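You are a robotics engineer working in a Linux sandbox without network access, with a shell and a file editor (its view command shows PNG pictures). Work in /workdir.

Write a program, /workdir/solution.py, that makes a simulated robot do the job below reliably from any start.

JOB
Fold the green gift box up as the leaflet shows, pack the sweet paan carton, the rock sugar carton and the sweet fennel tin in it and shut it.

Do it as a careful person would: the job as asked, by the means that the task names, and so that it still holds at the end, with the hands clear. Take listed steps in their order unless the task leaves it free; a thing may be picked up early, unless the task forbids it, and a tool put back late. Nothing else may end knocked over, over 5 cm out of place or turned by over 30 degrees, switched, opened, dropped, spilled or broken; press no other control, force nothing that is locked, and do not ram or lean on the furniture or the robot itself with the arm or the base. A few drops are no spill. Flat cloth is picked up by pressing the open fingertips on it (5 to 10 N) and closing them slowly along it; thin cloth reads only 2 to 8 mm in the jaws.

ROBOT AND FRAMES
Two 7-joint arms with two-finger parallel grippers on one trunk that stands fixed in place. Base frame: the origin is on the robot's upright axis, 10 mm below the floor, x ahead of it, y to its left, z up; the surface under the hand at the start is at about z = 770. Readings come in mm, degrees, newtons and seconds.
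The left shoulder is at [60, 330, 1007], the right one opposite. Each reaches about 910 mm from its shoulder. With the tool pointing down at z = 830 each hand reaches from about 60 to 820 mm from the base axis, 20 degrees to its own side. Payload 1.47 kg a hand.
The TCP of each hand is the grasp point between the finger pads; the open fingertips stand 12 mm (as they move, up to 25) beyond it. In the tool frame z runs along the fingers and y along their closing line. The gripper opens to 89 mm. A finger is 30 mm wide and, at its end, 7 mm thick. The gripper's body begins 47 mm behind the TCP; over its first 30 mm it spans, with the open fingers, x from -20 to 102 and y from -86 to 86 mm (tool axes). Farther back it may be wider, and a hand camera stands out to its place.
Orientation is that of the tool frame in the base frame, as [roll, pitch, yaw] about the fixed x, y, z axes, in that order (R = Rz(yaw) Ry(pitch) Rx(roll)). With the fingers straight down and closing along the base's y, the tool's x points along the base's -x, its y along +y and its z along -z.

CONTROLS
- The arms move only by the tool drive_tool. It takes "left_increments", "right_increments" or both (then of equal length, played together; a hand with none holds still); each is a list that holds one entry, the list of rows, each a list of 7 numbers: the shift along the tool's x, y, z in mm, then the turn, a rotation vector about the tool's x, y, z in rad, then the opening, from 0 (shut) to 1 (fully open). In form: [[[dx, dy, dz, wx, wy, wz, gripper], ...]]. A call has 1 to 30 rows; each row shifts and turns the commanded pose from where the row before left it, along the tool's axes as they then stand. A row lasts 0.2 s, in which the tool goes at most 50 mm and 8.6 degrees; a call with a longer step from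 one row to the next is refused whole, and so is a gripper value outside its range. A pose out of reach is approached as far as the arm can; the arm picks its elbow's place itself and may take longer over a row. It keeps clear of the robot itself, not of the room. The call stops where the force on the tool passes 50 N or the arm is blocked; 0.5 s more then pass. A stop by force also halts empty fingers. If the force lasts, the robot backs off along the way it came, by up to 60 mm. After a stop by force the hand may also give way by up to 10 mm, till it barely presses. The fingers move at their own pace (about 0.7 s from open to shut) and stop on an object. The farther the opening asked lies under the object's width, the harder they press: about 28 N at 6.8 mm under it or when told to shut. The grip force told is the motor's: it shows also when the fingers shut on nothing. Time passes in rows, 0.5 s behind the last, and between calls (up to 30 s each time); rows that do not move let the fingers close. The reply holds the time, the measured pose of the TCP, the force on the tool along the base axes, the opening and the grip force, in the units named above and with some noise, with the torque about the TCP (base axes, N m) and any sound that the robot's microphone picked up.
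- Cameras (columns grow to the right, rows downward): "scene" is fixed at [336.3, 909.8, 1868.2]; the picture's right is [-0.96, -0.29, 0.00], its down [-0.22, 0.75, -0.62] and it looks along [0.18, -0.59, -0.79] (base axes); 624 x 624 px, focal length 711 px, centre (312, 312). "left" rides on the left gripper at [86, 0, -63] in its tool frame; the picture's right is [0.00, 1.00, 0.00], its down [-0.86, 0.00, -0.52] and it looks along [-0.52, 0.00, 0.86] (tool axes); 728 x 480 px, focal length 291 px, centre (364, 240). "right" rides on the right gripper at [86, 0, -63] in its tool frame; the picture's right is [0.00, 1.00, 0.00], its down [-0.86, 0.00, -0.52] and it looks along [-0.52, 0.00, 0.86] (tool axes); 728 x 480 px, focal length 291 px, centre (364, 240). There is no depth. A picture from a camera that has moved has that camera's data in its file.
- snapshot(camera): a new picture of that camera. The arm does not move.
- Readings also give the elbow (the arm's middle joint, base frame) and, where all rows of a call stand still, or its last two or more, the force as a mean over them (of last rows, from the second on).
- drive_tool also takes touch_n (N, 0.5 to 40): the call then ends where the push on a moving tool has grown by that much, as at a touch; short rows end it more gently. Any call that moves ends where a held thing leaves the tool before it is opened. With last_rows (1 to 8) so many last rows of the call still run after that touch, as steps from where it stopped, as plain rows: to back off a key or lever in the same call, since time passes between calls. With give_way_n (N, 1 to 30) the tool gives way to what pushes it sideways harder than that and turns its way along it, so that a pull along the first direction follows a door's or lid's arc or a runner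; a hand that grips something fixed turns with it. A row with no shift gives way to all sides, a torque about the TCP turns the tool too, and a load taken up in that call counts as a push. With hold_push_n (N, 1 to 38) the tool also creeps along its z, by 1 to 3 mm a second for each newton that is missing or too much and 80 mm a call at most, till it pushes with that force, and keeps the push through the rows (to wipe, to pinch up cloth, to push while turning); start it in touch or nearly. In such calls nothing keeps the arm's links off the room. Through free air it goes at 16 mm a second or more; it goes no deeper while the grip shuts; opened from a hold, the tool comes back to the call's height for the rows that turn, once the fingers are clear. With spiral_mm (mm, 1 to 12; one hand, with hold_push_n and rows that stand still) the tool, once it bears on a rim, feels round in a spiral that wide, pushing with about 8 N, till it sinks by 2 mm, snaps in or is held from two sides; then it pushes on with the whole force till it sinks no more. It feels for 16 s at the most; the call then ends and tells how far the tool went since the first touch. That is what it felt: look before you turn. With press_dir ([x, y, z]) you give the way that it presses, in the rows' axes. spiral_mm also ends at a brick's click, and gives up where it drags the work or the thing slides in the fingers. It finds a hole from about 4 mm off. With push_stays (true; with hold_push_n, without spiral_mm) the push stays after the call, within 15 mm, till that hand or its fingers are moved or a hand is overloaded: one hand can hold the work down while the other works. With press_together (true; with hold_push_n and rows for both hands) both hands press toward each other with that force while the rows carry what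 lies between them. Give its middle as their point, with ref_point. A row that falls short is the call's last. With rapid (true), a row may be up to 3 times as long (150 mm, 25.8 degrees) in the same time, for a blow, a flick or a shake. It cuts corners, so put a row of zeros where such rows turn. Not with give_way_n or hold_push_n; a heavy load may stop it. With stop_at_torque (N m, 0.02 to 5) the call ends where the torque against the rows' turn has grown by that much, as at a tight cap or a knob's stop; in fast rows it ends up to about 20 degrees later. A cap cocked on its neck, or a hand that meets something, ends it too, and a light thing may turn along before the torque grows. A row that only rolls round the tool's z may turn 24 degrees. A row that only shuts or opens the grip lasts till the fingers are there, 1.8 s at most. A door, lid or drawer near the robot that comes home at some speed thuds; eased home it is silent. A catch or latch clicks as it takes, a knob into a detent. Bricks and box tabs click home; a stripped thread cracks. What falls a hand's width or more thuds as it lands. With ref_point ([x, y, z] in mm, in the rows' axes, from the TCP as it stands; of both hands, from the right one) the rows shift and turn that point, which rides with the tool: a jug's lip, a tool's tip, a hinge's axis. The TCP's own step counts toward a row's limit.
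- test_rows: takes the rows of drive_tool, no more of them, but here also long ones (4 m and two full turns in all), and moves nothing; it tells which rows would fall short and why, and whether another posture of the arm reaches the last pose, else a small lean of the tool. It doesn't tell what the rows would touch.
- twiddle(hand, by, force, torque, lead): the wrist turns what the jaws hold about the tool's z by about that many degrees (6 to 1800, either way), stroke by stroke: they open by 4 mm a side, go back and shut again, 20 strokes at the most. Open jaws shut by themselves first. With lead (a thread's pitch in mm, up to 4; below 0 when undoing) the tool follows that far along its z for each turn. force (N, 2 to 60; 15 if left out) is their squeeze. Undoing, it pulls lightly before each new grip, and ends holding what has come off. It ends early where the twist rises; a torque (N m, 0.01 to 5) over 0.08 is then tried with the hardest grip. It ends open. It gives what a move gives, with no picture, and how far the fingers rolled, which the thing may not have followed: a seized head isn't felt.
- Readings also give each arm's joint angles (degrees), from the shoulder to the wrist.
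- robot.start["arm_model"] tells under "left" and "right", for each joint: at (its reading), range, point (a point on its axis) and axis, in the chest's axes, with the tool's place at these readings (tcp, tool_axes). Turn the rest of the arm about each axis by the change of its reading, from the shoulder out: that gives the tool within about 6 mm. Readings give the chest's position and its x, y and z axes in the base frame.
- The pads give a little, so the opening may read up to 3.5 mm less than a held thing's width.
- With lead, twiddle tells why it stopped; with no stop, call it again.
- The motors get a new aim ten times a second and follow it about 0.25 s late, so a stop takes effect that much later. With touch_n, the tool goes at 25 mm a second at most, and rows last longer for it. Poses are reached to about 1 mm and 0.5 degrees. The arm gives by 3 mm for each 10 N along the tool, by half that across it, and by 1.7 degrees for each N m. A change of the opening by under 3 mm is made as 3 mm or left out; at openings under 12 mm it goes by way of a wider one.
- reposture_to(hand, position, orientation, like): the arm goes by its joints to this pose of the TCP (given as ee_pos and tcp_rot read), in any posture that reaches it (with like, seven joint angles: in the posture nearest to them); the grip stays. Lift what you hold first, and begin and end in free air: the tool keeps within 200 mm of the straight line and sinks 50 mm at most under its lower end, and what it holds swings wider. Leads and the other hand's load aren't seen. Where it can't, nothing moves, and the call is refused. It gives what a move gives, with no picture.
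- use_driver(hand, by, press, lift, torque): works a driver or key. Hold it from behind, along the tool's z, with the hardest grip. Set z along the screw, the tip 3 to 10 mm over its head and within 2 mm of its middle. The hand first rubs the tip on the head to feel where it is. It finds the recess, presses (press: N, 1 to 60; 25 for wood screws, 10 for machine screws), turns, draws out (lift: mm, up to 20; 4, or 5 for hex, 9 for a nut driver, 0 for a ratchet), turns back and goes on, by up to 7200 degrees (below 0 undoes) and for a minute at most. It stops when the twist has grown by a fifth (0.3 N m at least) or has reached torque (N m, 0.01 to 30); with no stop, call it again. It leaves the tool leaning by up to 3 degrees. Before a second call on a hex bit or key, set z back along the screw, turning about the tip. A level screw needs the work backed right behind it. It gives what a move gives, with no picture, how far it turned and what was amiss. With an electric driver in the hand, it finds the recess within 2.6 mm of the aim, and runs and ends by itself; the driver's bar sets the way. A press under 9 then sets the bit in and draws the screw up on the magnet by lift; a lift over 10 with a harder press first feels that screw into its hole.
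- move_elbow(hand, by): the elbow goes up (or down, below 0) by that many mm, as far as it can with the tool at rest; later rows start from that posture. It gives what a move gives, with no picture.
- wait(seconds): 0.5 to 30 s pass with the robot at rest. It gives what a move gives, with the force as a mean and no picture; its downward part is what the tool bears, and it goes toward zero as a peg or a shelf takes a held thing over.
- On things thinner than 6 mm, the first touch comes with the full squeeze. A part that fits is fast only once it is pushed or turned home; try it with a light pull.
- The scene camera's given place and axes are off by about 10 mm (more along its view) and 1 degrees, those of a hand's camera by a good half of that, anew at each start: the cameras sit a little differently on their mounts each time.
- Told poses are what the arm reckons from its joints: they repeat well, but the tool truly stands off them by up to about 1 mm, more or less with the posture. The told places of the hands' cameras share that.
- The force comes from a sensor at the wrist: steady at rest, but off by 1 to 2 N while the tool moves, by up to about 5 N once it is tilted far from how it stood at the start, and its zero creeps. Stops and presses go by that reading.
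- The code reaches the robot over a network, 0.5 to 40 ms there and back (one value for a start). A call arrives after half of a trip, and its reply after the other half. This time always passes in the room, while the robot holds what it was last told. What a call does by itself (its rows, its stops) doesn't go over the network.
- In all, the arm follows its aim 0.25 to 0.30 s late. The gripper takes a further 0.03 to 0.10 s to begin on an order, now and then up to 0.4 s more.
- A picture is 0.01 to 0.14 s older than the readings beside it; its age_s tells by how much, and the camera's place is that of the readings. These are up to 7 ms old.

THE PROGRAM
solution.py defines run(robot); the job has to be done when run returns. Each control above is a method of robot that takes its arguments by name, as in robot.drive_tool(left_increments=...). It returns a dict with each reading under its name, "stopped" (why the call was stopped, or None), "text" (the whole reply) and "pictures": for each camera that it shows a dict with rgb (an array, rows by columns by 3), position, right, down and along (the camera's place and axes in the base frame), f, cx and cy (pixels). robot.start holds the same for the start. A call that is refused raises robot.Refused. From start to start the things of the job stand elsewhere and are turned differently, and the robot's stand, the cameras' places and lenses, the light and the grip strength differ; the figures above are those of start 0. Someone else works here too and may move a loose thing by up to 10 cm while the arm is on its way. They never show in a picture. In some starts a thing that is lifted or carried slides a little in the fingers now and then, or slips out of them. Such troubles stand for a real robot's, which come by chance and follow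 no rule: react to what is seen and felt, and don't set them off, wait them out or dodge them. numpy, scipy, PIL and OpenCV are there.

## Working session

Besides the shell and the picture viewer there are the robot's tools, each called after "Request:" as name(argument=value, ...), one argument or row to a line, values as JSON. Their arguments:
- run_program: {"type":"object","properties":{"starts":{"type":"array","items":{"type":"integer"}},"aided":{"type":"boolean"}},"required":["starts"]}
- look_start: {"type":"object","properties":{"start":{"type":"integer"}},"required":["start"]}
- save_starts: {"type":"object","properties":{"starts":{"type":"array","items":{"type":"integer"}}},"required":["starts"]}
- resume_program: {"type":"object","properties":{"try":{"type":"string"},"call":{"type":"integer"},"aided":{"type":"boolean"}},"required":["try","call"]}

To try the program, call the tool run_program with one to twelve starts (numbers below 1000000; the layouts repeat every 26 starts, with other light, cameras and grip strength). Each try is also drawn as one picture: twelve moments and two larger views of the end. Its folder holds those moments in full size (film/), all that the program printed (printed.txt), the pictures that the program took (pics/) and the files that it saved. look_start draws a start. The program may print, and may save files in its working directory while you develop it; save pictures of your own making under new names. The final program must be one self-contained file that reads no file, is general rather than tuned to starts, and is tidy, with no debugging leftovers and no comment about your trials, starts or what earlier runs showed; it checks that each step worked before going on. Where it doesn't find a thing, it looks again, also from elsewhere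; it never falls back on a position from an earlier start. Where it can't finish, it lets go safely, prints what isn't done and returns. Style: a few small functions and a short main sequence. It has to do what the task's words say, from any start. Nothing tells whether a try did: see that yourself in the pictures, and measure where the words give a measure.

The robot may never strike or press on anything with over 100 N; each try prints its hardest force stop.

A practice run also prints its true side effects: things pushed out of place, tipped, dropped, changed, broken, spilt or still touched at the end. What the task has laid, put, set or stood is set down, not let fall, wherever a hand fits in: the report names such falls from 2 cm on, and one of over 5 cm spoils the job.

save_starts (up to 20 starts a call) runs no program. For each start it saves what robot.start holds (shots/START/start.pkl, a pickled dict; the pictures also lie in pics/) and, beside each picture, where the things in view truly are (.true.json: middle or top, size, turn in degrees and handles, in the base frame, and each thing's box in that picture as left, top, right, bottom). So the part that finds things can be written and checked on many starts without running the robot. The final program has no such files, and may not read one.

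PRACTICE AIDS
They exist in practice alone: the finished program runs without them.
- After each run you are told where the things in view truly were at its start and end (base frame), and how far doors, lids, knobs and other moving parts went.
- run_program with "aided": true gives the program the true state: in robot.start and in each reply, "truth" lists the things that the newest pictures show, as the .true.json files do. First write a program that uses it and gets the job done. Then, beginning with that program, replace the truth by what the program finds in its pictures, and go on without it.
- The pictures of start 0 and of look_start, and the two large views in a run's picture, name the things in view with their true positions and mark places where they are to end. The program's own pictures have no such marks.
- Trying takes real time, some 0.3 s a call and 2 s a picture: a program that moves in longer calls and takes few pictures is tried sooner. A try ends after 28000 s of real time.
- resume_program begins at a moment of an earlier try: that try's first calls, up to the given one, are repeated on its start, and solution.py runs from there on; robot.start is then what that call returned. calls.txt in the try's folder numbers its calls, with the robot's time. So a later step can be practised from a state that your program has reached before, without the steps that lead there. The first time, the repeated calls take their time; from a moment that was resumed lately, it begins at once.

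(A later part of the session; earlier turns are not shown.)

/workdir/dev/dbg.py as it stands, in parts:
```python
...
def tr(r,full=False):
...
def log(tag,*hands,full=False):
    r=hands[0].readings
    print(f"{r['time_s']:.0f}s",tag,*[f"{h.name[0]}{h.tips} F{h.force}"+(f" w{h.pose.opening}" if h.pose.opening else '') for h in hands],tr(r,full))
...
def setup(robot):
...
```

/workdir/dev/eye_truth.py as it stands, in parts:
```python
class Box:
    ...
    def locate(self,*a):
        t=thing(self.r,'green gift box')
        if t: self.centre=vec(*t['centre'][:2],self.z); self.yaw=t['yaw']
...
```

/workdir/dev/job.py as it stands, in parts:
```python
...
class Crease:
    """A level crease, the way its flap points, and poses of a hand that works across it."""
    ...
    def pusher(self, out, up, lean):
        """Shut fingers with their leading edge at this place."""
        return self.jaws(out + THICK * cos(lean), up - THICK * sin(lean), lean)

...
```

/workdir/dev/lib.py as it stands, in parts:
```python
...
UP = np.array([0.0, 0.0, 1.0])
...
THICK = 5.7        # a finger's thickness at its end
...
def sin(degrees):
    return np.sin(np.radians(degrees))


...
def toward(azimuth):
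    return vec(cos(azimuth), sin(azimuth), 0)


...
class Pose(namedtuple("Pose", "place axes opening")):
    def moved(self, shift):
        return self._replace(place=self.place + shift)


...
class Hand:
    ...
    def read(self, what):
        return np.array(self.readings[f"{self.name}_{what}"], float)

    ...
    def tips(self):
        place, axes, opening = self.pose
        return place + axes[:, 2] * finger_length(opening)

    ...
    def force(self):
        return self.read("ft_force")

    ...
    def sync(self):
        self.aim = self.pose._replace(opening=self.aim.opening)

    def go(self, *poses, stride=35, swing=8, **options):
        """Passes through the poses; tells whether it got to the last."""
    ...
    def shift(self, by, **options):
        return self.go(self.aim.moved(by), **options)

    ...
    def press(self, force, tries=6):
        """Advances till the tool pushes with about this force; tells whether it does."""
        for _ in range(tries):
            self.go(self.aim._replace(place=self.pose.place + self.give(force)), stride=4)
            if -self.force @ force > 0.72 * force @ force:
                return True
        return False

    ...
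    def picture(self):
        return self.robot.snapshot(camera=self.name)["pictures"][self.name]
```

```bash
cd /workdir && cat dev/dbg.py dev/eye_truth.py dev/job.py dev/t15.py dev/t16.py; ls runs | tail -30
```

```text
np.set_printoptions(precision=1, suppress=True, linewidth=200)
import pickle
SEEN={}
def remarks(r):
    extra=[l for l in r['text'].split('\n') if l and not l.startswith(('time_s','left_','right_','chest','left joints','right joints')) and 'changed by as much' not in l]
    if extra: print('   !!',extra)
def tr(r,full=False):
    out=[]
    for t in r.get('truth',[]):
        if 'gift box' in t['name'] and 'inside' not in t['name']:
            n=t['name'].replace('green gift box','').strip() or 'BOX'
            n=n.replace('left ','L').replace('right ','R').replace('front ','F').replace('back ','B').replace('lid w','w').replace('lid f','f').replace('inner wall','in').replace('wall top','top')
            v=f"{n}:{round(t['now'])}" if 'now' in t else f"{[int(x) for x in t['centre']]} y{t['yaw']:.0f} t{t.get('tilt')}"
            if full or SEEN.get(n,n+':0')!=v: out.append(v)
            SEEN[n]=v
    return ' '.join(sorted(out))
def log(tag,*hands,full=False):
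    r=hands[0].readings
    print(f"{r['time_s']:.0f}s",tag,*[f"{h.name[0]}{h.tips} F{h.force}"+(f" w{h.pose.opening}" if h.pose.opening else '') for h in hands],tr(r,full))
def thing(r,n): return next((t for t in r.get('truth',[]) if t['name']==n),None)
def setup(robot):
    readings=dict(robot.start)
    for k,v in pickle.loads(bytes.fromhex(ARMS)).items(): readings.setdefault(k,v)
    hands=[Hand(robot,n,readings) for n in ('left','right')]
    for h in hands:
        if np.linalg.norm(h.force)>2: h.aim=h.aim.moved(-h.give(h.force))
    tr(readings)
    return hands

class Box:
    def __init__(self,hand,z):
        self.r=hand.readings; self.z=z; self.locate()
    def locate(self,*a):
        t=thing(self.r,'green gift box')
        if t: self.centre=vec(*t['centre'][:2],self.z); self.yaw=t['yaw']
    def point(self,x,y,z=0):
        return self.centre+turn(UP,self.yaw)@vec(x,y,z)

# ---------------------------------------------------------------- folding

class Crease:
    """A level crease, the way its flap points, and poses of a hand that works across it."""

    def __init__(self, middle, azimuth, camera=15):
        self.middle, self.azimuth, self.out = middle, azimuth, toward(azimuth)
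        self.camera = camera + wrap(azimuth + 90 - camera, 180)

    def jaws(self, out, up, lean, opening=0):
        return tips_at(self.middle + out * self.out + up * UP, tool(self.camera, lean, self.azimuth), opening)

    def pusher(self, out, up, lean):
        """Shut fingers with their leading edge at this place."""
        return self.jaws(out + THICK * cos(lean), up - THICK * sin(lean), lean)

    def under(self, angle, radius, lean):
        """The pusher on the outer face of the flap when that stands at this angle."""
        return self.pusher(radius * cos(angle) + 1.5 * sin(angle), 1.5 + radius * sin(angle) - 1.5 * cos(angle), lean)

    def sweep(self, first, last, radius, lean):
        return [self.under(a, radius, lean) for a in np.linspace(first, last, int(abs(last - first) / 9) + 2)]


def stand_by(hand, spot):
    hand.go(tips_at(vec(470, spot[1] + 190 * hand.side, spot[2] + 170), tool(15)))


def pin(hand, point, axes, against=vec(0, 0, 0)):
    """Holds the card down on the table with shut fingers."""
    over = tips_at(point + (15 * abs(axes[2, 0]) + THICK * abs(axes[2, 1]) + 3) * UP, axes)
    hand.go(over.moved(90 * UP), over.moved(12 * UP), over.moved(6 * UP), over.moved(2 * UP))
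    if not (hand.press(-8 * UP) and hand.press(-26 * UP + 6 * against)):
        raise Trouble("the card can't be held down")
    log('pin', hand)  #D


def pry_up(hand, crease, length):
    """Pushes on the cut edge of a flat flap and bends it up by friction, so that a finger fits under it."""
    hand.go(crease.pusher(length + 6, 80, 1), crease.pusher(length + 6, 7, 1))
    hand.sync()
    hand.go(crease.pusher(length + 6, 0.5, 1), stride=4)
    hand.press(-5 * UP)
    hand.shift(-10 * crease.out, stride=2.5)
    if not hand.press(-3 * UP - 14 * crease.out, tries=2):
        return False
    crease.middle = crease.middle + hand.pose.place - crease.pusher(length, 0, 1).place
    log('edge', hand)  #D
    path = []
    for angle in np.linspace(3, 42, 12):
        along = crease.out * cos(angle) + UP * sin(angle)
        across = UP * cos(angle) - crease.out * sin(angle)
        lead = hand.give(-14 * along + 3.5 * min(1, angle / 12) * across)
        path.append(crease.under(angle, length, 1 + 0.3 * angle).moved(lead))
    hand.go(*path)
    log('pried', hand)  #D
    held = np.linalg.norm(hand.force) > 4
    hand.go(crease.under(38, length + 3, 15), crease.under(22, length + 5, 20), crease.pusher(length + 4, 6, 25), stride=8)
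    return held


def fold_over(hand, crease, length, angle):
    """Folds a flat flap over to this angle and lets it spring back."""
    if not pry_up(hand, crease, length):
        raise Trouble("a flap doesn't come up")
    radius = length - 10
    hand.go(crease.pusher(length - 6, 6, 25), *crease.sweep(15, angle, radius, 28), stride=7)
    hand.wait(4)
    log('over', hand)  #D
    hand.go(*crease.sweep(angle, 100, radius, 28)[::2], crease.pusher(25, 45, 28), crease.pusher(40, 80, 20))


def fold_ear(hand, crease, end):
    """Sweeps the ear at one end (+1 or -1) of a raised side round to the inside."""
    along = end * toward(crease.azimuth + 90)
    rising = crease.out * cos(84) + UP * sin(84)
    inward = UP * cos(84) - crease.out * sin(84)
    axes = tool(crease.camera, 14, crease.azimuth)

    def pose(beyond, inside, height=15):
        return tips_at(crease.middle + (68.2 + beyond) * along + inside * inward + height * rising, axes)

    arc = [pose(40 * cos(a) + 1.5 * sin(a) + 15, 40 * sin(a) - 1.5 * cos(a) - THICK) for a in range(-5, 116, 12)]
    hand.go(pose(55, -35, 25).moved(65 * UP), pose(55, -35, 25), *arc)
    log('ear', hand)  #D
    hand.go(*arc[:2:-2], arc[3].moved(60 * rising))


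def fold_side(box, worker, holder, azimuth):
    out = toward(azimuth)
    crease = Crease(box.centre + 81.5 * out, azimuth)
    pin(holder, box.centre - 25 * out, tool(crease.camera, 25, azimuth + 180), out)
    fold_over(worker, crease, 49, 158)
    fold_ear(worker, crease, 1)
    fold_ear(worker, crease, -1)
    stand_by(worker, box.centre)
    holder.ease_off()
    stand_by(holder, box.centre)


def on_inner_wall(front, inner, radius):
    """A point on the inner wall's face, from the front crease, at these angles of the two walls."""
    top, end = front + min(inner / 4, 20), front + inner
    return (49.1 * cos(front) + 6.7 * cos(top) + radius * cos(end) + 1.5 * sin(end),
            49.1 * sin(front) + 6.7 * sin(top) + radius * sin(end) - 1.5 * cos(end) + 1.5)

def run(robot):
    left,right=setup(robot); box=Box(left,thing(robot.start,'green gift box')['centre'][2]-1.3)
    for h in (left,right): h.reposture(tips_at(vec(470,box.centre[1]+190*h.side,box.z+200),tool(15)))
    pin(left,box.centre,tool(15)); left.press(-12*UP); left.shift((vec(490,190,box.z)-box.centre)*1.12,stride=6); left.ease_off(); stand_by(left,box.centre); box.locate()
    fold_side(box,left,right,box.yaw); box.locate()
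    def grip(C,yaw,w,up=0):
        c=Crease(C+81.5*toward(yaw),yaw); return c.jaws((22+up)*cos(85),1.5+(22+up)*sin(85),5,w)
    left.go(grip(box.centre,box.yaw,40,70),grip(box.centre,box.yaw,40)); left.go(grip(box.centre,box.yaw,0),*[grip(box.centre,box.yaw,0)]*3); log('grip',left)
    T=vec(490,200,box.z)
    left.go(grip(T,105,0),swing=4); log('turned',left); left.go(*[grip(T,105,40)]*3); left.go(grip(T,105,40,70)); log('free',left); stand_by(left,T); box.locate()
    fold_side(box,right,left,box.yaw+180); box.locate()
    az=box.yaw-90; out=toward(az)
    pin(right,box.point(-10,15),tool(box.yaw-90,30,box.yaw+160),out); box.locate()
    c=Crease(box.point(0,-121),az,90); print(pry_up(left,c,52.5)); log('rest',left)
    c.middle=c.middle-49.5*out
    left.go(c.pusher(95,6,25),*[c.pusher(*on_inner_wall(0,a,35),25) for a in np.linspace(15,85,8)],stride=7); log('L',left)
    for A in (30,50,70,87):
        left.go(*[c.pusher(*on_inner_wall(a,85,35),25-a/4) for a in np.linspace(A-15,A,3)],stride=8); log(A,left)
    left.picture(); print(c.middle,c.azimuth); log('end',left,full=True)
def chain(front,angle,radius):
    half=front+angle/2; a=front+angle
    return (49.1*cos(front)+6.7*cos(half)+radius*cos(a)+1.5*sin(a), 1.5+49.1*sin(front)+6.7*sin(half)+radius*sin(a)-1.5*cos(a))
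def run(robot):
    left,right=setup(robot)
    c=Crease(vec(558.4,219.2,752.1),15,90)
    left.go(c.pusher(95,6,25),*[c.pusher(*chain(0,a,35),25) for a in np.linspace(15,85,8)],stride=7); log('L',left)
    for A in (30,50,70,85):
        left.go(*[c.pusher(*chain(a,85,35),25-a/4) for a in np.linspace(A-15,A,3)],stride=8); log(A,left)
    left.picture()
    def straddle(front,angle,radius,lean=0,gap=0):
        n,z=chain(front,angle,radius); w=(1.5+gap+(z-1.5)/np.tan(np.radians(front))-n)/cos(lean)
        return c.jaws(n+w/2*cos(lean),z-w/2*sin(lean),lean,w)
    left.go(straddle(88,88,30,-3,8),stride=3); log('open',left)
    left.picture()
    for a in (100,110,120,135,150,165,175):
        left.go(straddle(90,a,30,0,np.interp(a,[100,135],[7,0])),stride=3); log(f'i{a}',left)
    left.picture(); right.picture()
003_start0
004_start0
005_start9
006_start9
007_start9
008_start9
009_start9
010_start9
011_start9
012_start9
013_start9
014_start22
015_start22
016_start22
017_start22
018_start22
019_start22
020_start22
021_start17
022_start17
023_start17
024_start17
025_start17
```

```bash
cd /workdir && cat runs/025_start17/printed.txt | tail -40; ls runs/025_start17; cat runs/025_start17/calls.txt | tail -30; cat runs/024_start17/printed.txt | tail -30;  cat runs/021_start17/printed.txt
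```

```text
14s pin l[561.2 160.3 754.6] F[ 1.2 -0.3 22.6] [562, 159, 754] y75 t0
28s pin r[483.5 164.2 755.1] F[-0.5 -6.7 24.3] [491, 189, 754] y76 t0
Traceback (most recent call last):
  File "solution.py", line 342, in run
    fold_side(box,left,right,box.yaw); box.locate()
    ~~~~~~~~~^^^^^^^^^^^^^^^^^^^^^^^^
  File "solution.py", line 324, in fold_side
    fold_over(worker, crease, 49, 158)
    ~~~~~~~~~^^^^^^^^^^^^^^^^^^^^^^^^^
  File "solution.py", line 296, in fold_over
    raise Trouble("a flap doesn't come up")
<run_path>.Trouble: a flap doesn't come up
calls.txt
film
film.png
pics
printed.txt
solution.py
1 3.8 s reposture_to
2 7.9 s reposture_to
3 10.8 s drive_tool
4 11.8 s drive_tool
5 12.6 s drive_tool
6 13.9 s drive_tool
7 15.1 s drive_tool
8 18.6 s drive_tool
9 19.9 s drive_tool
10 21.7 s drive_tool
11 24.7 s drive_tool
12 25.6 s drive_tool
13 26.4 s drive_tool
14 27.7 s drive_tool
15 29.7 s drive_tool
16 30.6 s drive_tool
17 31.4 s drive_tool
18 32.1 s drive_tool
19 33.7 s drive_tool
20 34.6 s drive_tool
21 35.6 s drive_tool
45s 0 l[504.4 241.5 774.7] F[-4.5  6.8 14.7] RBear:-14 RFear:-14 Rside:142
47s    free l[517.2 296.5 794.2] F[-0.3 -0.2 -0.3] RBear:-5 RFear:-5 Rside:74
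52s 3 l[504.5 239.6 772.8] F[-3.1  5.  11.8] RBear:-28 RFear:-28 Rside:147
54s    free l[517.8 296.4 794.4] F[-0.1 -0.2 -0.4] RBear:-12 RFear:-12 Rside:84
65s 8 l[504.1 239.5 772.2] F[-2.7  4.4 10.8] RBear:-32 RFear:-32 Rside:148
66s    free l[517.6 296.8 794.7] F[-0.1 -0.1 -0.4] RBear:-15 RFear:-15 Rside:88
89s 20 l[504.3 239.3 771.4] F[-1.8  3.7  9.3] RBear:-40 RFear:-40 Rside:149 [490, 187, 754] y75 t0
91s    free l[518.3 297.  794.9] F[-0.1 -0.1 -0.6] RBear:-20 RFear:-20 Rside:89
96s 5 l[518.4 296.8 795. ] F[-0.3 -0.2 -0.4] [490, 188, 754] y75 t0
122s 25 l[518.4 296.8 795. ] F[-0.3 -0.3 -0.4] 
152s 30 l[518.4 296.8 795. ] F[-0.3 -0.3 -0.4] 
156s ear l[442.6 262.5 778.1] F[-2.1 -0.5  0.1] RBear:148 Rside:77
158s e l[400.8 310.  827.7] F[-0.3 -0.2 -0.5] RBear:75
14s pin l[560.3 159.6 754.3] F[ 1.3  1.3 23.7] [562, 159, 754] y75 t0
28s pin r[482.2 161.9 754.7] F[ 0.4 -4.7 24.6] [490, 187, 754] y76 t0
34s edge l[522.  319.2 752.1] F[ 4.5 12.3  2.3] 
37s pried l[518.5 306.4 782.8] F[ 2.9 10.6  4.3] Rside:41
44s over l[504.1 245.8 781.3] F[2.  1.6 1.5] Rside:132
50s ear l[440.4 261.1 777.8] F[-0.7 -0.7  0.2] RBear:128 Rside:64
57s ear l[565.7 228.8 777.9] F[ 0.8 -0.3 -0.1] RBear:64 RFear:132 Rside:66
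68s grip l[510.5 272.5 774.5] F[-0.1 -0.1 -0.5] w2.8 RFear:66 Rside:70 [489, 186, 754] y76 t0
70s turned l[466.5 286.1 774.6] F[ 0.  -0.3 -0.5] w2.8 [489, 200, 754] y105 t0
73s free l[459.8 309.2 840.4] F[-0.1 -0.1 -0.5] w40.0 Rside:66
80s pin l[481.7 224.1 755. ] F[-1.   5.9 24.2] [490, 200, 754] y105 t0
88s edge r[524.6  68.8 751.7] F[  2.7 -12.6   3.8] 
91s pried r[521.3  80.7 781.6] F[  2.8 -11.4   4.3] Lside:40
97s over r[506.5 141.9 781.9] F[ 0.6 -1.6  1.7] Lside:131
103s ear r[566.5 159.5 777.4] F[ 0.5  0.8 -0.5] LFear:132 Lside:66
110s ear r[442.6 126.1 776.2] F[-0.9  0.5 -0.5] LBear:130 LFear:66 Lside:64
124s pin r[477.9 184.8 757.7] F[-4.  -3.2 22.6] LBear:68 Lside:62 [490, 199, 754] y105 t0
133s edge l[662.9 247.1 752. ] F[12.2  2.3  3.1] [490, 200, 754] y105 t0
136s pried l[648.5 244.5 784.3] F[10.8  3.5  5.1] [488, 200, 754] y105 t0 in:25 top:18
True
139s rest l[665.2 248.4 755.9] F[-0.6  0.  -0.8] [489, 200, 754] y105 t0 in:7 top:3
142s 30 l[640.5 241.4 796.8] F[4.3 0.  0.5] Fwall:13 [488, 200, 754] y105 t0 in:22 top:17
143s 50 l[620.5 236.4 819.8] F[2.4 1.  0.1] Fwall:34 in:21 top:16
145s 70 l[595.  229.1 836. ] F[2.  0.  0.2] Fwall:55 LFear:69 Lside:61 RFear:70 Rside:64 [489, 200, 754] y105 t0 in:18 top:14
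146s 90 l[565.1 221.4 841.9] F[ 1.3  0.5 -0.4] Fwall:76 LFear:82 Lside:60 RFear:82 Rside:60 in:17 top:13
148s i20 l[557.5 219.9 844.9] F[10.2  1.2  0.5] Fwall:85 LFear:87 RFear:87 [488, 200, 754] y106 t0 in:11 top:8
149s i40 l[552.  219.7 844.9] F[17.5  5.2  6.3] Fwall:88 LFear:90 RFear:90 [487, 201, 754] y106 t0 in:10
150s i60 l[533.2 212.  829.8] F[1.7 0.3 2.5] Fwall:99 LFear:111 Lside:62 RFear:111 Rside:62 [487, 200, 754] y107 t0 in:18 top:14
152s i80 l[528.3 210.1 820.2] F[ 0.4 -0.2  7.1] Fwall:102 LFear:121 RFear:121 in:23 top:21
153s i90 l[527.1 209.7 815.1] F[-1.5  0.1 10.3] Fwall:104 LFear:129 Lside:63 RFear:129 Rside:63 in:24 top:27
[558.4 219.2 752.1] 15.0
```

View /workdir/start0/pics/000_scene.png

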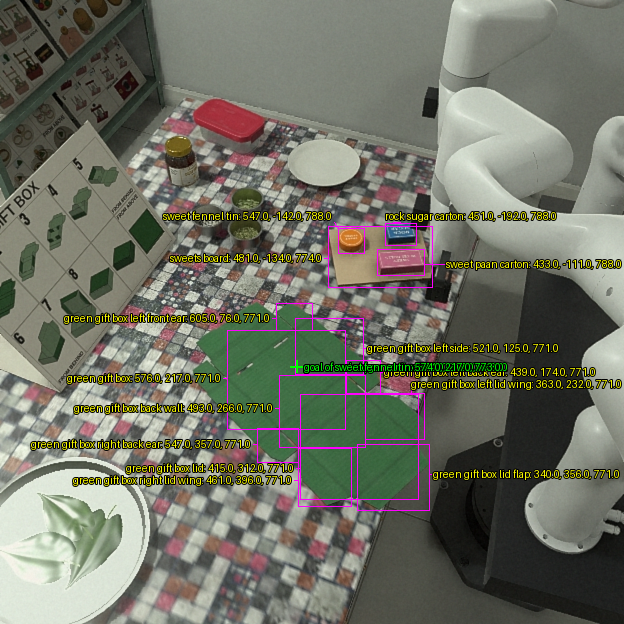

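```bash
cd /workdir && cat > dev/t17.py <<'EOF'
def run(robot):
    left,right=setup(robot); box=Box(left,752.4); print(box.centre,box.yaw)
    out=toward(box.yaw); crease=Crease(box.centre+81.5*out,box.yaw); length=49; hand=left
    def L(tag): log(tag+' n=%.1f'%((hand.tips-crease.middle)@out-THICK),hand)
    L('start')
    hand.go(crease.pusher(length + 6, 0.5, 1), stride=4); L('down')
    hand.press(-5 * UP); L('press')
    hand.shift(-10 * crease.out, stride=2.5); L('in')
    for i in range(4):
        print(hand.press(-3 * UP - 14 * crease.out, tries=1)); L('p')
    left.picture()
EOF
./mk t17
```

```text
(no output)
```

Request:
resume_program(
  try="025_start17",
  call=15,
  aided=true,
)

```text
start 17: the program ran to its end; ended at 37 s after 9 calls; force stops 0; side effects: giftbox is still touched; giftbox right side is still touched; picture: runs/026_start17/film.png
truly, at the start (base frame, mm): green gift box middle [563.0, 159.0, 754.0], turned 75.0 degrees; sweet paan carton middle [587.0, -141.0, 771.0], turned -122.0 degrees; green gift box inside top [561.0, 159.0, 755.0], turned 75.0 degrees; rock sugar carton middle [525.0, -85.0, 770.0], turned -122.0 degrees; sweet fennel tin middle [476.0, -182.0, 770.0], turned -122.0 degrees; sweets board middle [534.0, -150.0, 756.0], turned -122.0 degrees; green gift box back wall middle [469.0, 183.0, 754.0], turned to -0.0 degrees (shut 90.0, open 0.0); green gift box lid middle [381.0, 206.0, 754.0], turned to -0.0 degrees (shut 90.0, open 0.0); green gift box left side middle [536.0, 56.0, 754.0], turned to -0.0 degrees (shut 90.0, open 0.0); green gift box left back ear middle [443.0, 80.0, 754.0], turned to 0.0 degrees (shut 90.0, open 0.0); green gift box left lid wing middle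 [354.0, 114.0, 754.0], turned to 0.0 degrees (shut 90.0, open 0.0); green gift box right lid wing middle [403.0, 299.0, 754.0], turned to 0.0 degrees (shut 90.0, open 0.0); green gift box right back ear middle [497.0, 285.0, 754.0], turned to 0.0 degrees (shut 90.0, open 0.0); green gift box lid flap middle [298.0, 228.0, 754.0], turned to -0.0 degrees (shut 90.0, open 0.0); green gift box left front ear middle [630.0, 31.0, 754.0], turned to -0.0 degrees (shut 90.0, open 0.0); green gift box right side middle [589.0, 261.0, 754.0], turned to -0.0 degrees (shut 90.0, open 0.0)
truly, at the end (base frame, mm): green gift box middle [491.0, 189.0, 754.0], turned 76.0 degrees; sweet paan carton middle [587.0, -141.0, 771.0], turned -122.0 degrees; green gift box inside top [489.0, 190.0, 755.0], turned 76.0 degrees; rock sugar carton middle [525.0, -85.0, 770.0], turned -122.0 degrees; sweet fennel tin middle [476.0, -182.0, 770.0], turned -122.0 degrees; green gift box right side middle [517.0, 292.0, 754.0], turned to 0.0 degrees (shut 90.0, open 0.0); green gift box left side middle [465.0, 86.0, 754.0], turned to 0.0 degrees (shut 90.0, open 0.0); green gift box right back ear middle [424.0, 315.0, 754.0], turned to 0.0 degrees (shut 90.0, open 0.0); green gift box back wall middle [398.0, 213.0, 754.0], turned to 0.0 degrees (shut 90.0, open 0.0); green gift box right front ear middle [611.0, 268.0, 754.0], turned to 0.0 degrees (shut 90.0, open 0.0); green gift box front wall middle [584.0, 166.0, 754.0], turned to 0.0 degrees (shut 90.0, open 0.0); green gift box left back ear middle [372.0, 110.0, 754.0], turned to 0.0 degrees (shut 90.0, open 0.0); green gift box left front ear middle [560.0, 63.0, 754.0], turned to 0.0 degrees (shut 90.0, open 0.0); green gift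 box wall top middle [611.0, 159.0, 754.0], turned to 0.0 degrees (shut 90.0, open 0.0); green gift box inner wall middle [638.0, 152.0, 754.0], turned to 0.0 degrees (shut 90.0, open 0.0); green gift box lid middle [309.0, 235.0, 754.0], turned to -0.0 degrees (shut 90.0, open 0.0)
truly, parts that move: green gift box back wall turns from 90 (shut) to 0 (open) degrees: -0 at the start, -0 to -0 on the way, 0 at the end; green gift box lid turns from 90 (shut) to 0 (open) degrees: -0 at the start, -0 to -0 on the way, -0 at the end; green gift box left side turns from 90 (shut) to 0 (open) degrees: -0 at the start, -0 to -0 on the way, 0 at the end; green gift box left back ear turns from 90 (shut) to 0 (open) degrees: 0 at the start, 0 to 0 on the way, 0 at the end; green gift box left lid wing turns from 90 (shut) to 0 (open) degrees: 0 at the start, 0 to 0 on the way, 0 at the end; green gift box right lid wing turns from 90 (shut) to 0 (open) degrees: 0 at the start, 0 to 0 on the way, 0 at the end; green gift box right back ear turns from 90 (shut) to 0 (open) degrees: 0 at the start, 0 to 0 on the way, 0 at the end; green gift box lid flap turns from 90 (shut) to 0 (open) degrees: -0 at the start, -0 to -0 on the way, -0 at the end
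[491.  189.  752.4] 76.0
30s start n=54.7 l[524.8 326.8 759.7] F[ 0.1  0.1 -0.1] 
31s down n=54.7 l[525.6 326.6 753.1] F[-0.2  0.1 -0.2] 
32s press n=54.5 l[524.9 326.6 751.9] F[-0.3  0.9  4.5] 
34s in n=49.0 l[523.2 321.4 752.1] F[1.  7.8 3.7] 
True
35s p n=48.6 l[522.9 321.  752.1] F[ 2.8 13.3  1.2] 
True
35s p n=48.4 l[522.8 320.8 752.1] F[ 5.  13.8  0.2] 
True
36s p n=48.4 l[522.7 320.8 752.1] F[ 5.  13.8  0.3] 
True
37s p n=48.4 l[522.6 320.8 752.1] F[ 4.7 13.8  0.4]
```

View /workdir/runs/025_start17/film.png

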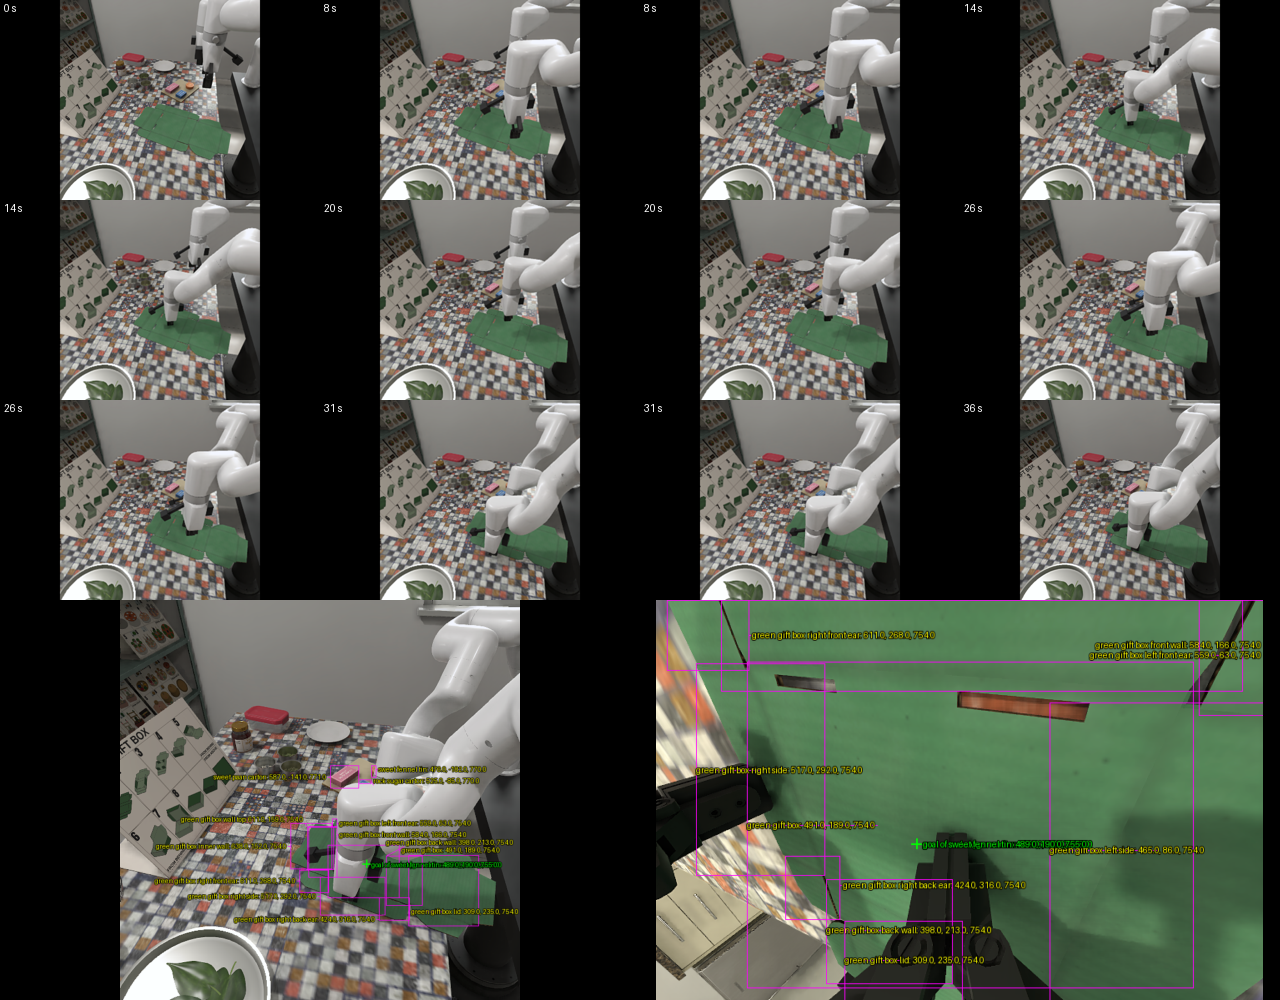

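```bash
cd /workdir && cat > dev/t17.py <<'EOF'
def run(robot):
    left,right=setup(robot); box=Box(left,752.4); print(box.centre,box.yaw)
    out=toward(box.yaw); crease=Crease(box.centre+81.5*out,box.yaw); length=49; hand=left
    def L(tag): log(tag+' n=%.1f'%((hand.tips-crease.middle)@out-THICK),hand)
    L('start'); print(left.read('tcp_rot'),left.read('torque'))
    for i in range(3):
        print(hand.press(-3 * UP - 14 * crease.out, tries=1)); L('p')
EOF
./mk t17
```

```text
(no output)
```

Request:
resume_program(
  try="025_start17",
  call=19,
  aided=true,
)

```text
start 17: the program ran to its end; ended at 37 s after 3 calls; force stops 0; side effects: giftbox is still touched; giftbox right side is still touched; picture: runs/027_start17/film.png
truly, at the start (base frame, mm): green gift box middle [563.0, 159.0, 754.0], turned 75.0 degrees; sweet paan carton middle [587.0, -141.0, 771.0], turned -122.0 degrees; green gift box inside top [561.0, 159.0, 755.0], turned 75.0 degrees; rock sugar carton middle [525.0, -85.0, 770.0], turned -122.0 degrees; sweet fennel tin middle [476.0, -182.0, 770.0], turned -122.0 degrees; sweets board middle [534.0, -150.0, 756.0], turned -122.0 degrees; green gift box back wall middle [469.0, 183.0, 754.0], turned to -0.0 degrees (shut 90.0, open 0.0); green gift box lid middle [381.0, 206.0, 754.0], turned to -0.0 degrees (shut 90.0, open 0.0); green gift box left side middle [536.0, 56.0, 754.0], turned to -0.0 degrees (shut 90.0, open 0.0); green gift box left back ear middle [443.0, 80.0, 754.0], turned to 0.0 degrees (shut 90.0, open 0.0); green gift box left lid wing middle [354.0, 114.0, 754.0], turned to 0.0 degrees (shut 90.0, open 0.0); green gift box right lid wing middle [403.0, 299.0, 754.0],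 turned to 0.0 degrees (shut 90.0, open 0.0); green gift box right back ear middle [497.0, 285.0, 754.0], turned to 0.0 degrees (shut 90.0, open 0.0); green gift box lid flap middle [298.0, 228.0, 754.0], turned to -0.0 degrees (shut 90.0, open 0.0); green gift box left front ear middle [630.0, 31.0, 754.0], turned to -0.0 degrees (shut 90.0, open 0.0); green gift box right side middle [589.0, 261.0, 754.0], turned to -0.0 degrees (shut 90.0, open 0.0)
truly, at the end (base frame, mm): green gift box middle [491.0, 189.0, 754.0], turned 76.0 degrees; sweet paan carton middle [587.0, -141.0, 771.0], turned -122.0 degrees; green gift box inside top [489.0, 190.0, 755.0], turned 76.0 degrees; sweet fennel tin middle [476.0, -182.0, 770.0], turned -122.0 degrees; green gift box right side middle [517.0, 292.0, 754.0], turned to -0.0 degrees (shut 90.0, open 0.0); green gift box left side middle [465.0, 86.0, 754.0], turned to 0.0 degrees (shut 90.0, open 0.0); green gift box right back ear middle [424.0, 316.0, 754.0], turned to 0.0 degrees (shut 90.0, open 0.0); green gift box right front ear middle [611.0, 268.0, 754.0], turned to 0.0 degrees (shut 90.0, open 0.0); green gift box back wall middle [398.0, 213.0, 754.0], turned to 0.0 degrees (shut 90.0, open 0.0); green gift box front wall middle [584.0, 166.0, 754.0], turned to 0.0 degrees (shut 90.0, open 0.0); green gift box left back ear middle [372.0, 110.0, 754.0], turned to 0.0 degrees (shut 90.0, open 0.0); green gift box left front ear middle [559.0, 63.0, 754.0], turned to 0.0 degrees (shut 90.0, open 0.0); green gift box wall top middle [611.0, 159.0, 754.0], turned to 0.0 degrees (shut 90.0, open 0.0); green gift box inner wall middle [638.0, 152.0, 754.0], turned to 0.0 degrees (shut 90.0, open 0.0); green gift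 box lid middle [309.0, 235.0, 754.0], turned to -0.0 degrees (shut 90.0, open 0.0); green gift box right lid wing middle [330.0, 329.0, 754.0], turned to 0.0 degrees (shut 90.0, open 0.0)
truly, parts that move: green gift box back wall turns from 90 (shut) to 0 (open) degrees: -0 at the start, -0 to -0 on the way, 0 at the end; green gift box lid turns from 90 (shut) to 0 (open) degrees: -0 at the start, -0 to -0 on the way, -0 at the end; green gift box left side turns from 90 (shut) to 0 (open) degrees: -0 at the start, -0 to -0 on the way, 0 at the end; green gift box left back ear turns from 90 (shut) to 0 (open) degrees: 0 at the start, 0 to 0 on the way, 0 at the end; green gift box left lid wing turns from 90 (shut) to 0 (open) degrees: 0 at the start, 0 to 0 on the way, 0 at the end; green gift box right lid wing turns from 90 (shut) to 0 (open) degrees: 0 at the start, 0 to 0 on the way, 0 at the end; green gift box right back ear turns from 90 (shut) to 0 (open) degrees: 0 at the start, 0 to 0 on the way, 0 at the end; green gift box lid flap turns from 90 (shut) to 0 (open) degrees: -0 at the start, -0 to -0 on the way, -0 at the end
[491.  189.  752.4] 76.0
34s start n=46.5 l[522.  319.  754.3] F[-0.5  4.3  7.3] 
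[179.2  -0.3 -13.9] [0.1 0.  0. ]
False
35s p n=39.7 l[520.7 312.3 755. ] F[1.6 3.4 5.7] 
False
36s p n=31.7 l[518.3 304.7 754.7] F[0.6 2.3 4.7] 
False
36s p n=25.3 l[516.9 298.4 754.7] F[1.4 3.9 6.6]
```

```bash
cd /workdir && cat > dev/t17.py <<'EOF'
def run(robot):
    left,right=setup(robot); box=Box(left,752.4); print(box.centre,box.yaw)
    out=toward(box.yaw); crease=Crease(box.centre+81.5*out,box.yaw); length=49; hand=left
    def L(tag): print(tag+' n=%.1f z=%.1f'%((hand.tips-crease.middle)@out-THICK,hand.tips[2]),'Fn %.1f Fz %.1f'%(hand.force@out,hand.force[2]),tr(hand.readings))
    L('start'); print(left.read('tcp_rot'),left.read('torque'))
    hand.shift(-10 * crease.out, stride=2.5); L('in')
    for lean,down,gap,stride in ((1,5,4,2.5),(1,5,4,1.2),(-3,5,4,2.5),(5,5,4,2.5),(10,5,4,2.5),(1,9,4,2.5),(1,3,4,2.5),(15,5,4,2.5)):
        hand.sync(); hand.go(hand.aim.moved(4*UP+3*out),crease.pusher(length+gap,7,lean)); hand.sync()
        hand.go(crease.pusher(length+gap,0.5+11.4*max(0,sin(lean)),lean),stride=4); hand.press(-down*UP); L(f'{lean} {down} {stride}')
        hand.shift(-10 * crease.out, stride=stride); L('   in')
        hand.shift(-4 * crease.out, stride=stride); L('   in')
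EOF
./mk t17
```

```text
(no output)
```

Request:
resume_program(
  try="025_start17",
  call=18,
  aided=true,
)

```text
start 17: the program ran to its end; ended at 84 s after 49 calls; force stops 1, the hardest at 50 N; side effects: giftbox is still touched; picture: runs/028_start17/film.png
truly, at the start (base frame, mm): green gift box middle [563.0, 159.0, 754.0], turned 75.0 degrees; sweet paan carton middle [587.0, -141.0, 771.0], turned -122.0 degrees; green gift box inside top [561.0, 159.0, 755.0], turned 75.0 degrees; rock sugar carton middle [525.0, -85.0, 770.0], turned -122.0 degrees; sweet fennel tin middle [476.0, -182.0, 770.0], turned -122.0 degrees; sweets board middle [534.0, -150.0, 756.0], turned -122.0 degrees; green gift box back wall middle [469.0, 183.0, 754.0], turned to -0.0 degrees (shut 90.0, open 0.0); green gift box lid middle [381.0, 206.0, 754.0], turned to -0.0 degrees (shut 90.0, open 0.0); green gift box left side middle [536.0, 56.0, 754.0], turned to -0.0 degrees (shut 90.0, open 0.0); green gift box left back ear middle [443.0, 80.0, 754.0], turned to 0.0 degrees (shut 90.0, open 0.0); green gift box left lid wing middle [354.0, 114.0, 754.0], turned to 0.0 degrees (shut 90.0, open 0.0); green gift box right lid wing middle [403.0, 299.0, 754.0], turned to 0.0 degrees (shut 90.0, open 0.0); green gift box right back ear middle [497.0, 285.0, 754.0], turned to 0.0 degrees (shut 90.0, open 0.0); green gift box lid flap middle [298.0, 228.0, 754.0], turned to -0.0 degrees (shut 90.0, open 0.0); green gift box left front ear middle [630.0, 31.0, 754.0], turned to -0.0 degrees (shut 90.0, open 0.0); green gift box right side middle [589.0, 261.0, 754.0], turned to -0.0 degrees (shut 90.0, open 0.0)
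truly, at the end (base frame, mm): green gift box middle [489.0, 182.0, 754.0], turned 76.0 degrees; sweet paan carton middle [587.0, -141.0, 771.0], turned -122.0 degrees; green gift box inside top [487.0, 182.0, 755.0], turned 76.0 degrees; rock sugar carton middle [525.0, -85.0, 770.0], turned -122.0 degrees; sweet fennel tin middle [476.0, -182.0, 770.0], turned -122.0 degrees; green gift box right side middle [514.0, 285.0, 754.0], turned to 1.2 degrees (shut 90.0, open 0.0); green gift box left side middle [463.0, 79.0, 754.0], turned to 0.0 degrees (shut 90.0, open 0.0); green gift box back wall middle [395.0, 205.0, 754.0], turned to 0.0 degrees (shut 90.0, open 0.0); green gift box right back ear middle [421.0, 308.0, 754.0], turned to 0.1 degrees (shut 90.0, open 0.0); green gift box front wall middle [582.0, 158.0, 754.0], turned to 0.1 degrees (shut 90.0, open 0.0); green gift box right front ear middle [609.0, 261.0, 754.0], turned to 0.0 degrees (shut 90.0, open 0.0); green gift box left back ear middle [370.0, 102.0, 754.0], turned to 0.1 degrees (shut 90.0, open 0.0); green gift box left front ear middle [558.0, 55.0, 754.0], turned to 0.0 degrees (shut 90.0, open 0.0); green gift box wall top middle [609.0, 152.0, 754.0], turned to -0.0 degrees (shut 90.0, open 0.0); green gift box inner wall middle [636.0, 145.0, 754.0], turned to -0.0 degrees (shut 90.0, open 0.0); green gift box lid middle [307.0, 227.0, 754.0], turned to -0.0 degrees (shut 90.0, open 0.0)
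truly, parts that move: green gift box back wall turns from 90 (shut) to 0 (open) degrees: -0 at the start, -0 to -0 on the way, 0 at the end; green gift box lid turns from 90 (shut) to 0 (open) degrees: -0 at the start, -0 to -0 on the way, -0 at the end; green gift box left side turns from 90 (shut) to 0 (open) degrees: -0 at the start, -0 to -0 on the way, 0 at the end; green gift box left back ear turns from 90 (shut) to 0 (open) degrees: 0 at the start, 0 to 0.1 on the way, 0.1 at the end; green gift box left lid wing turns from 90 (shut) to 0 (open) degrees: 0 at the start, 0 to 0 on the way, 0 at the end; green gift box right lid wing turns from 90 (shut) to 0 (open) degrees: 0 at the start, 0 to 0 on the way, 0 at the end; green gift box right back ear turns from 90 (shut) to 0 (open) degrees: 0 at the start, 0 to 0.1 on the way, 0.1 at the end; green gift box lid flap turns from 90 (shut) to 0 (open) degrees: -0 at the start, -0 to -0 on the way, -0 at the end
[491.  189.  752.4] 76.0
start n=54.1 z=751.9 Fn 1.2 Fz 4.7 
[179.2  -0.1 -13.9] [ 0.  0. -0.]
in n=46.4 z=754.5 Fn 4.1 Fz 7.3 
1 5 2.5 n=52.5 z=752.2 Fn 1.1 Fz 2.5 [491, 190, 754] y76 t0
   in n=48.9 z=752.2 Fn 10.8 Fz 2.0 
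   in n=48.6 z=752.1 Fn 15.2 Fz 1.6 
1 5 1.2 n=45.1 z=754.4 Fn 4.1 Fz 8.4 
   in n=36.3 z=754.9 Fn 4.5 Fz 7.3 
   in n=32.3 z=754.7 Fn 4.4 Fz 7.3 
-3 5 2.5 n=53.2 z=752.2 Fn -0.6 Fz 4.2 
   in n=49.4 z=752.3 Fn 8.6 Fz 4.2 
   in n=49.2 z=752.3 Fn 12.9 Fz 3.9 
5 5 2.5 n=49.5 z=752.4 Fn 6.8 Fz 4.9 Rside:1
   in n=47.7 z=752.1 Fn 18.5 Fz 2.7 [491, 189, 754] y76 t0
   in n=44.8 z=752.3 Fn 20.3 Fz 2.2 [490, 187, 754] y76 t0
10 5 2.5 n=45.8 z=752.6 Fn 9.8 Fz 5.6 Rside:2
   in n=44.4 z=752.7 Fn 21.5 Fz 0.8 Rside:1
   !! ['stops so far: 1, the hardest at 50 N', 'stopped in row 2 (right hand): the force on the tool passed its limit at 50 N (the readings are from after the stop); the commanded pose is now the measured one']
   in n=43.9 z=752.8 Fn -0.3 Fz -0.2 Rside:0 [489, 183, 754] y75 t0
   !! ['stops so far: 1, the hardest at 50 N']
   !! ['stops so far: 1, the hardest at 50 N']
   !! ['stops so far: 1, the hardest at 50 N']
1 9 2.5 n=52.8 z=752.2 Fn 0.2 Fz 7.9 
   !! ['stops so far: 1, the hardest at 50 N']
   in n=45.7 z=752.0 Fn 3.8 Fz 7.1 
   !! ['stops so far: 1, the hardest at 50 N']
   in n=42.9 z=752.1 Fn 5.3 Fz 7.1 
   !! ['stops so far: 1, the hardest at 50 N']
   !! ['stops so far: 1, the hardest at 50 N']
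   !! ['stops so far: 1, the hardest at 50 N']
1 3 2.5 n=52.7 z=752.0 Fn -0.0 Fz 2.3 [489, 182, 754] y76 t0
   !! ['stops so far: 1, the hardest at 50 N']
   in n=43.4 z=752.1 Fn 2.0 Fz 3.0 
   !! ['stops so far: 1, the hardest at 50 N']
   in n=41.8 z=751.9 Fn 5.0 Fz 2.9 
   !! ['stops so far: 1, the hardest at 50 N']
   !! ['stops so far: 1, the hardest at 50 N']
   !! ['stops so far: 1, the hardest at 50 N']
   !! ['stops so far: 1, the hardest at 50 N']
15 5 2.5 n=52.9 z=753.1 Fn -0.2 Fz 5.2 Rside:1
   !! ['stops so far: 1, the hardest at 50 N']
   in n=45.9 z=752.9 Fn 3.3 Fz 5.5 
   !! ['stops so far: 1, the hardest at 50 N']
   in n=41.5 z=753.0 Fn 3.6 Fz 5.6
```

```bash
cd /workdir && python3 - <<'EOF'
import re
s=open('dev/dbg.py').read()
s=s.replace("'left joints','right joints'))","'left joints','right joints','stops so far'))")
open('dev/dbg.py','w').write(s)
EOF
cat > dev/t17.py <<'EOF'
def run(robot):
    left,right=setup(robot); box=Box(left,752.0); print(box.centre,box.yaw)
    length=49; hand=left
    def S(): return 'n%.1f z%.1f Fn%.0f Fz%.0f %s|'%((hand.tips-crease.middle)@out-THICK,hand.tips[2]-752,hand.force@out,hand.force[2],tr(hand.readings))
    for lean,down,gap,dy in [(l,5,g,d) for l in (1,5,9) for g,d in ((5,0),(4,1.5),(6,-1.5),(5,-3))]:
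        box.locate(); out=toward(box.yaw); crease=Crease(box.centre+81.5*out,box.yaw+dy)
        hand.go(crease.pusher(length+gap,7,lean))
        hand.go(crease.pusher(length+gap,0.5+11.4*max(0,sin(lean)),lean),stride=4); hand.press(-down*UP); s=f'{lean} {gap} {dy} '
        hand.shift(-(gap+7) * crease.out, stride=2.5); s+=S()
        hand.shift(-3 * crease.out, stride=2.5); s+=S()
        print(s)
        hand.shift(12*crease.out); hand.go(crease.pusher(length+gap,7,lean))
EOF
./mk t17
```

```text
(no output)
```

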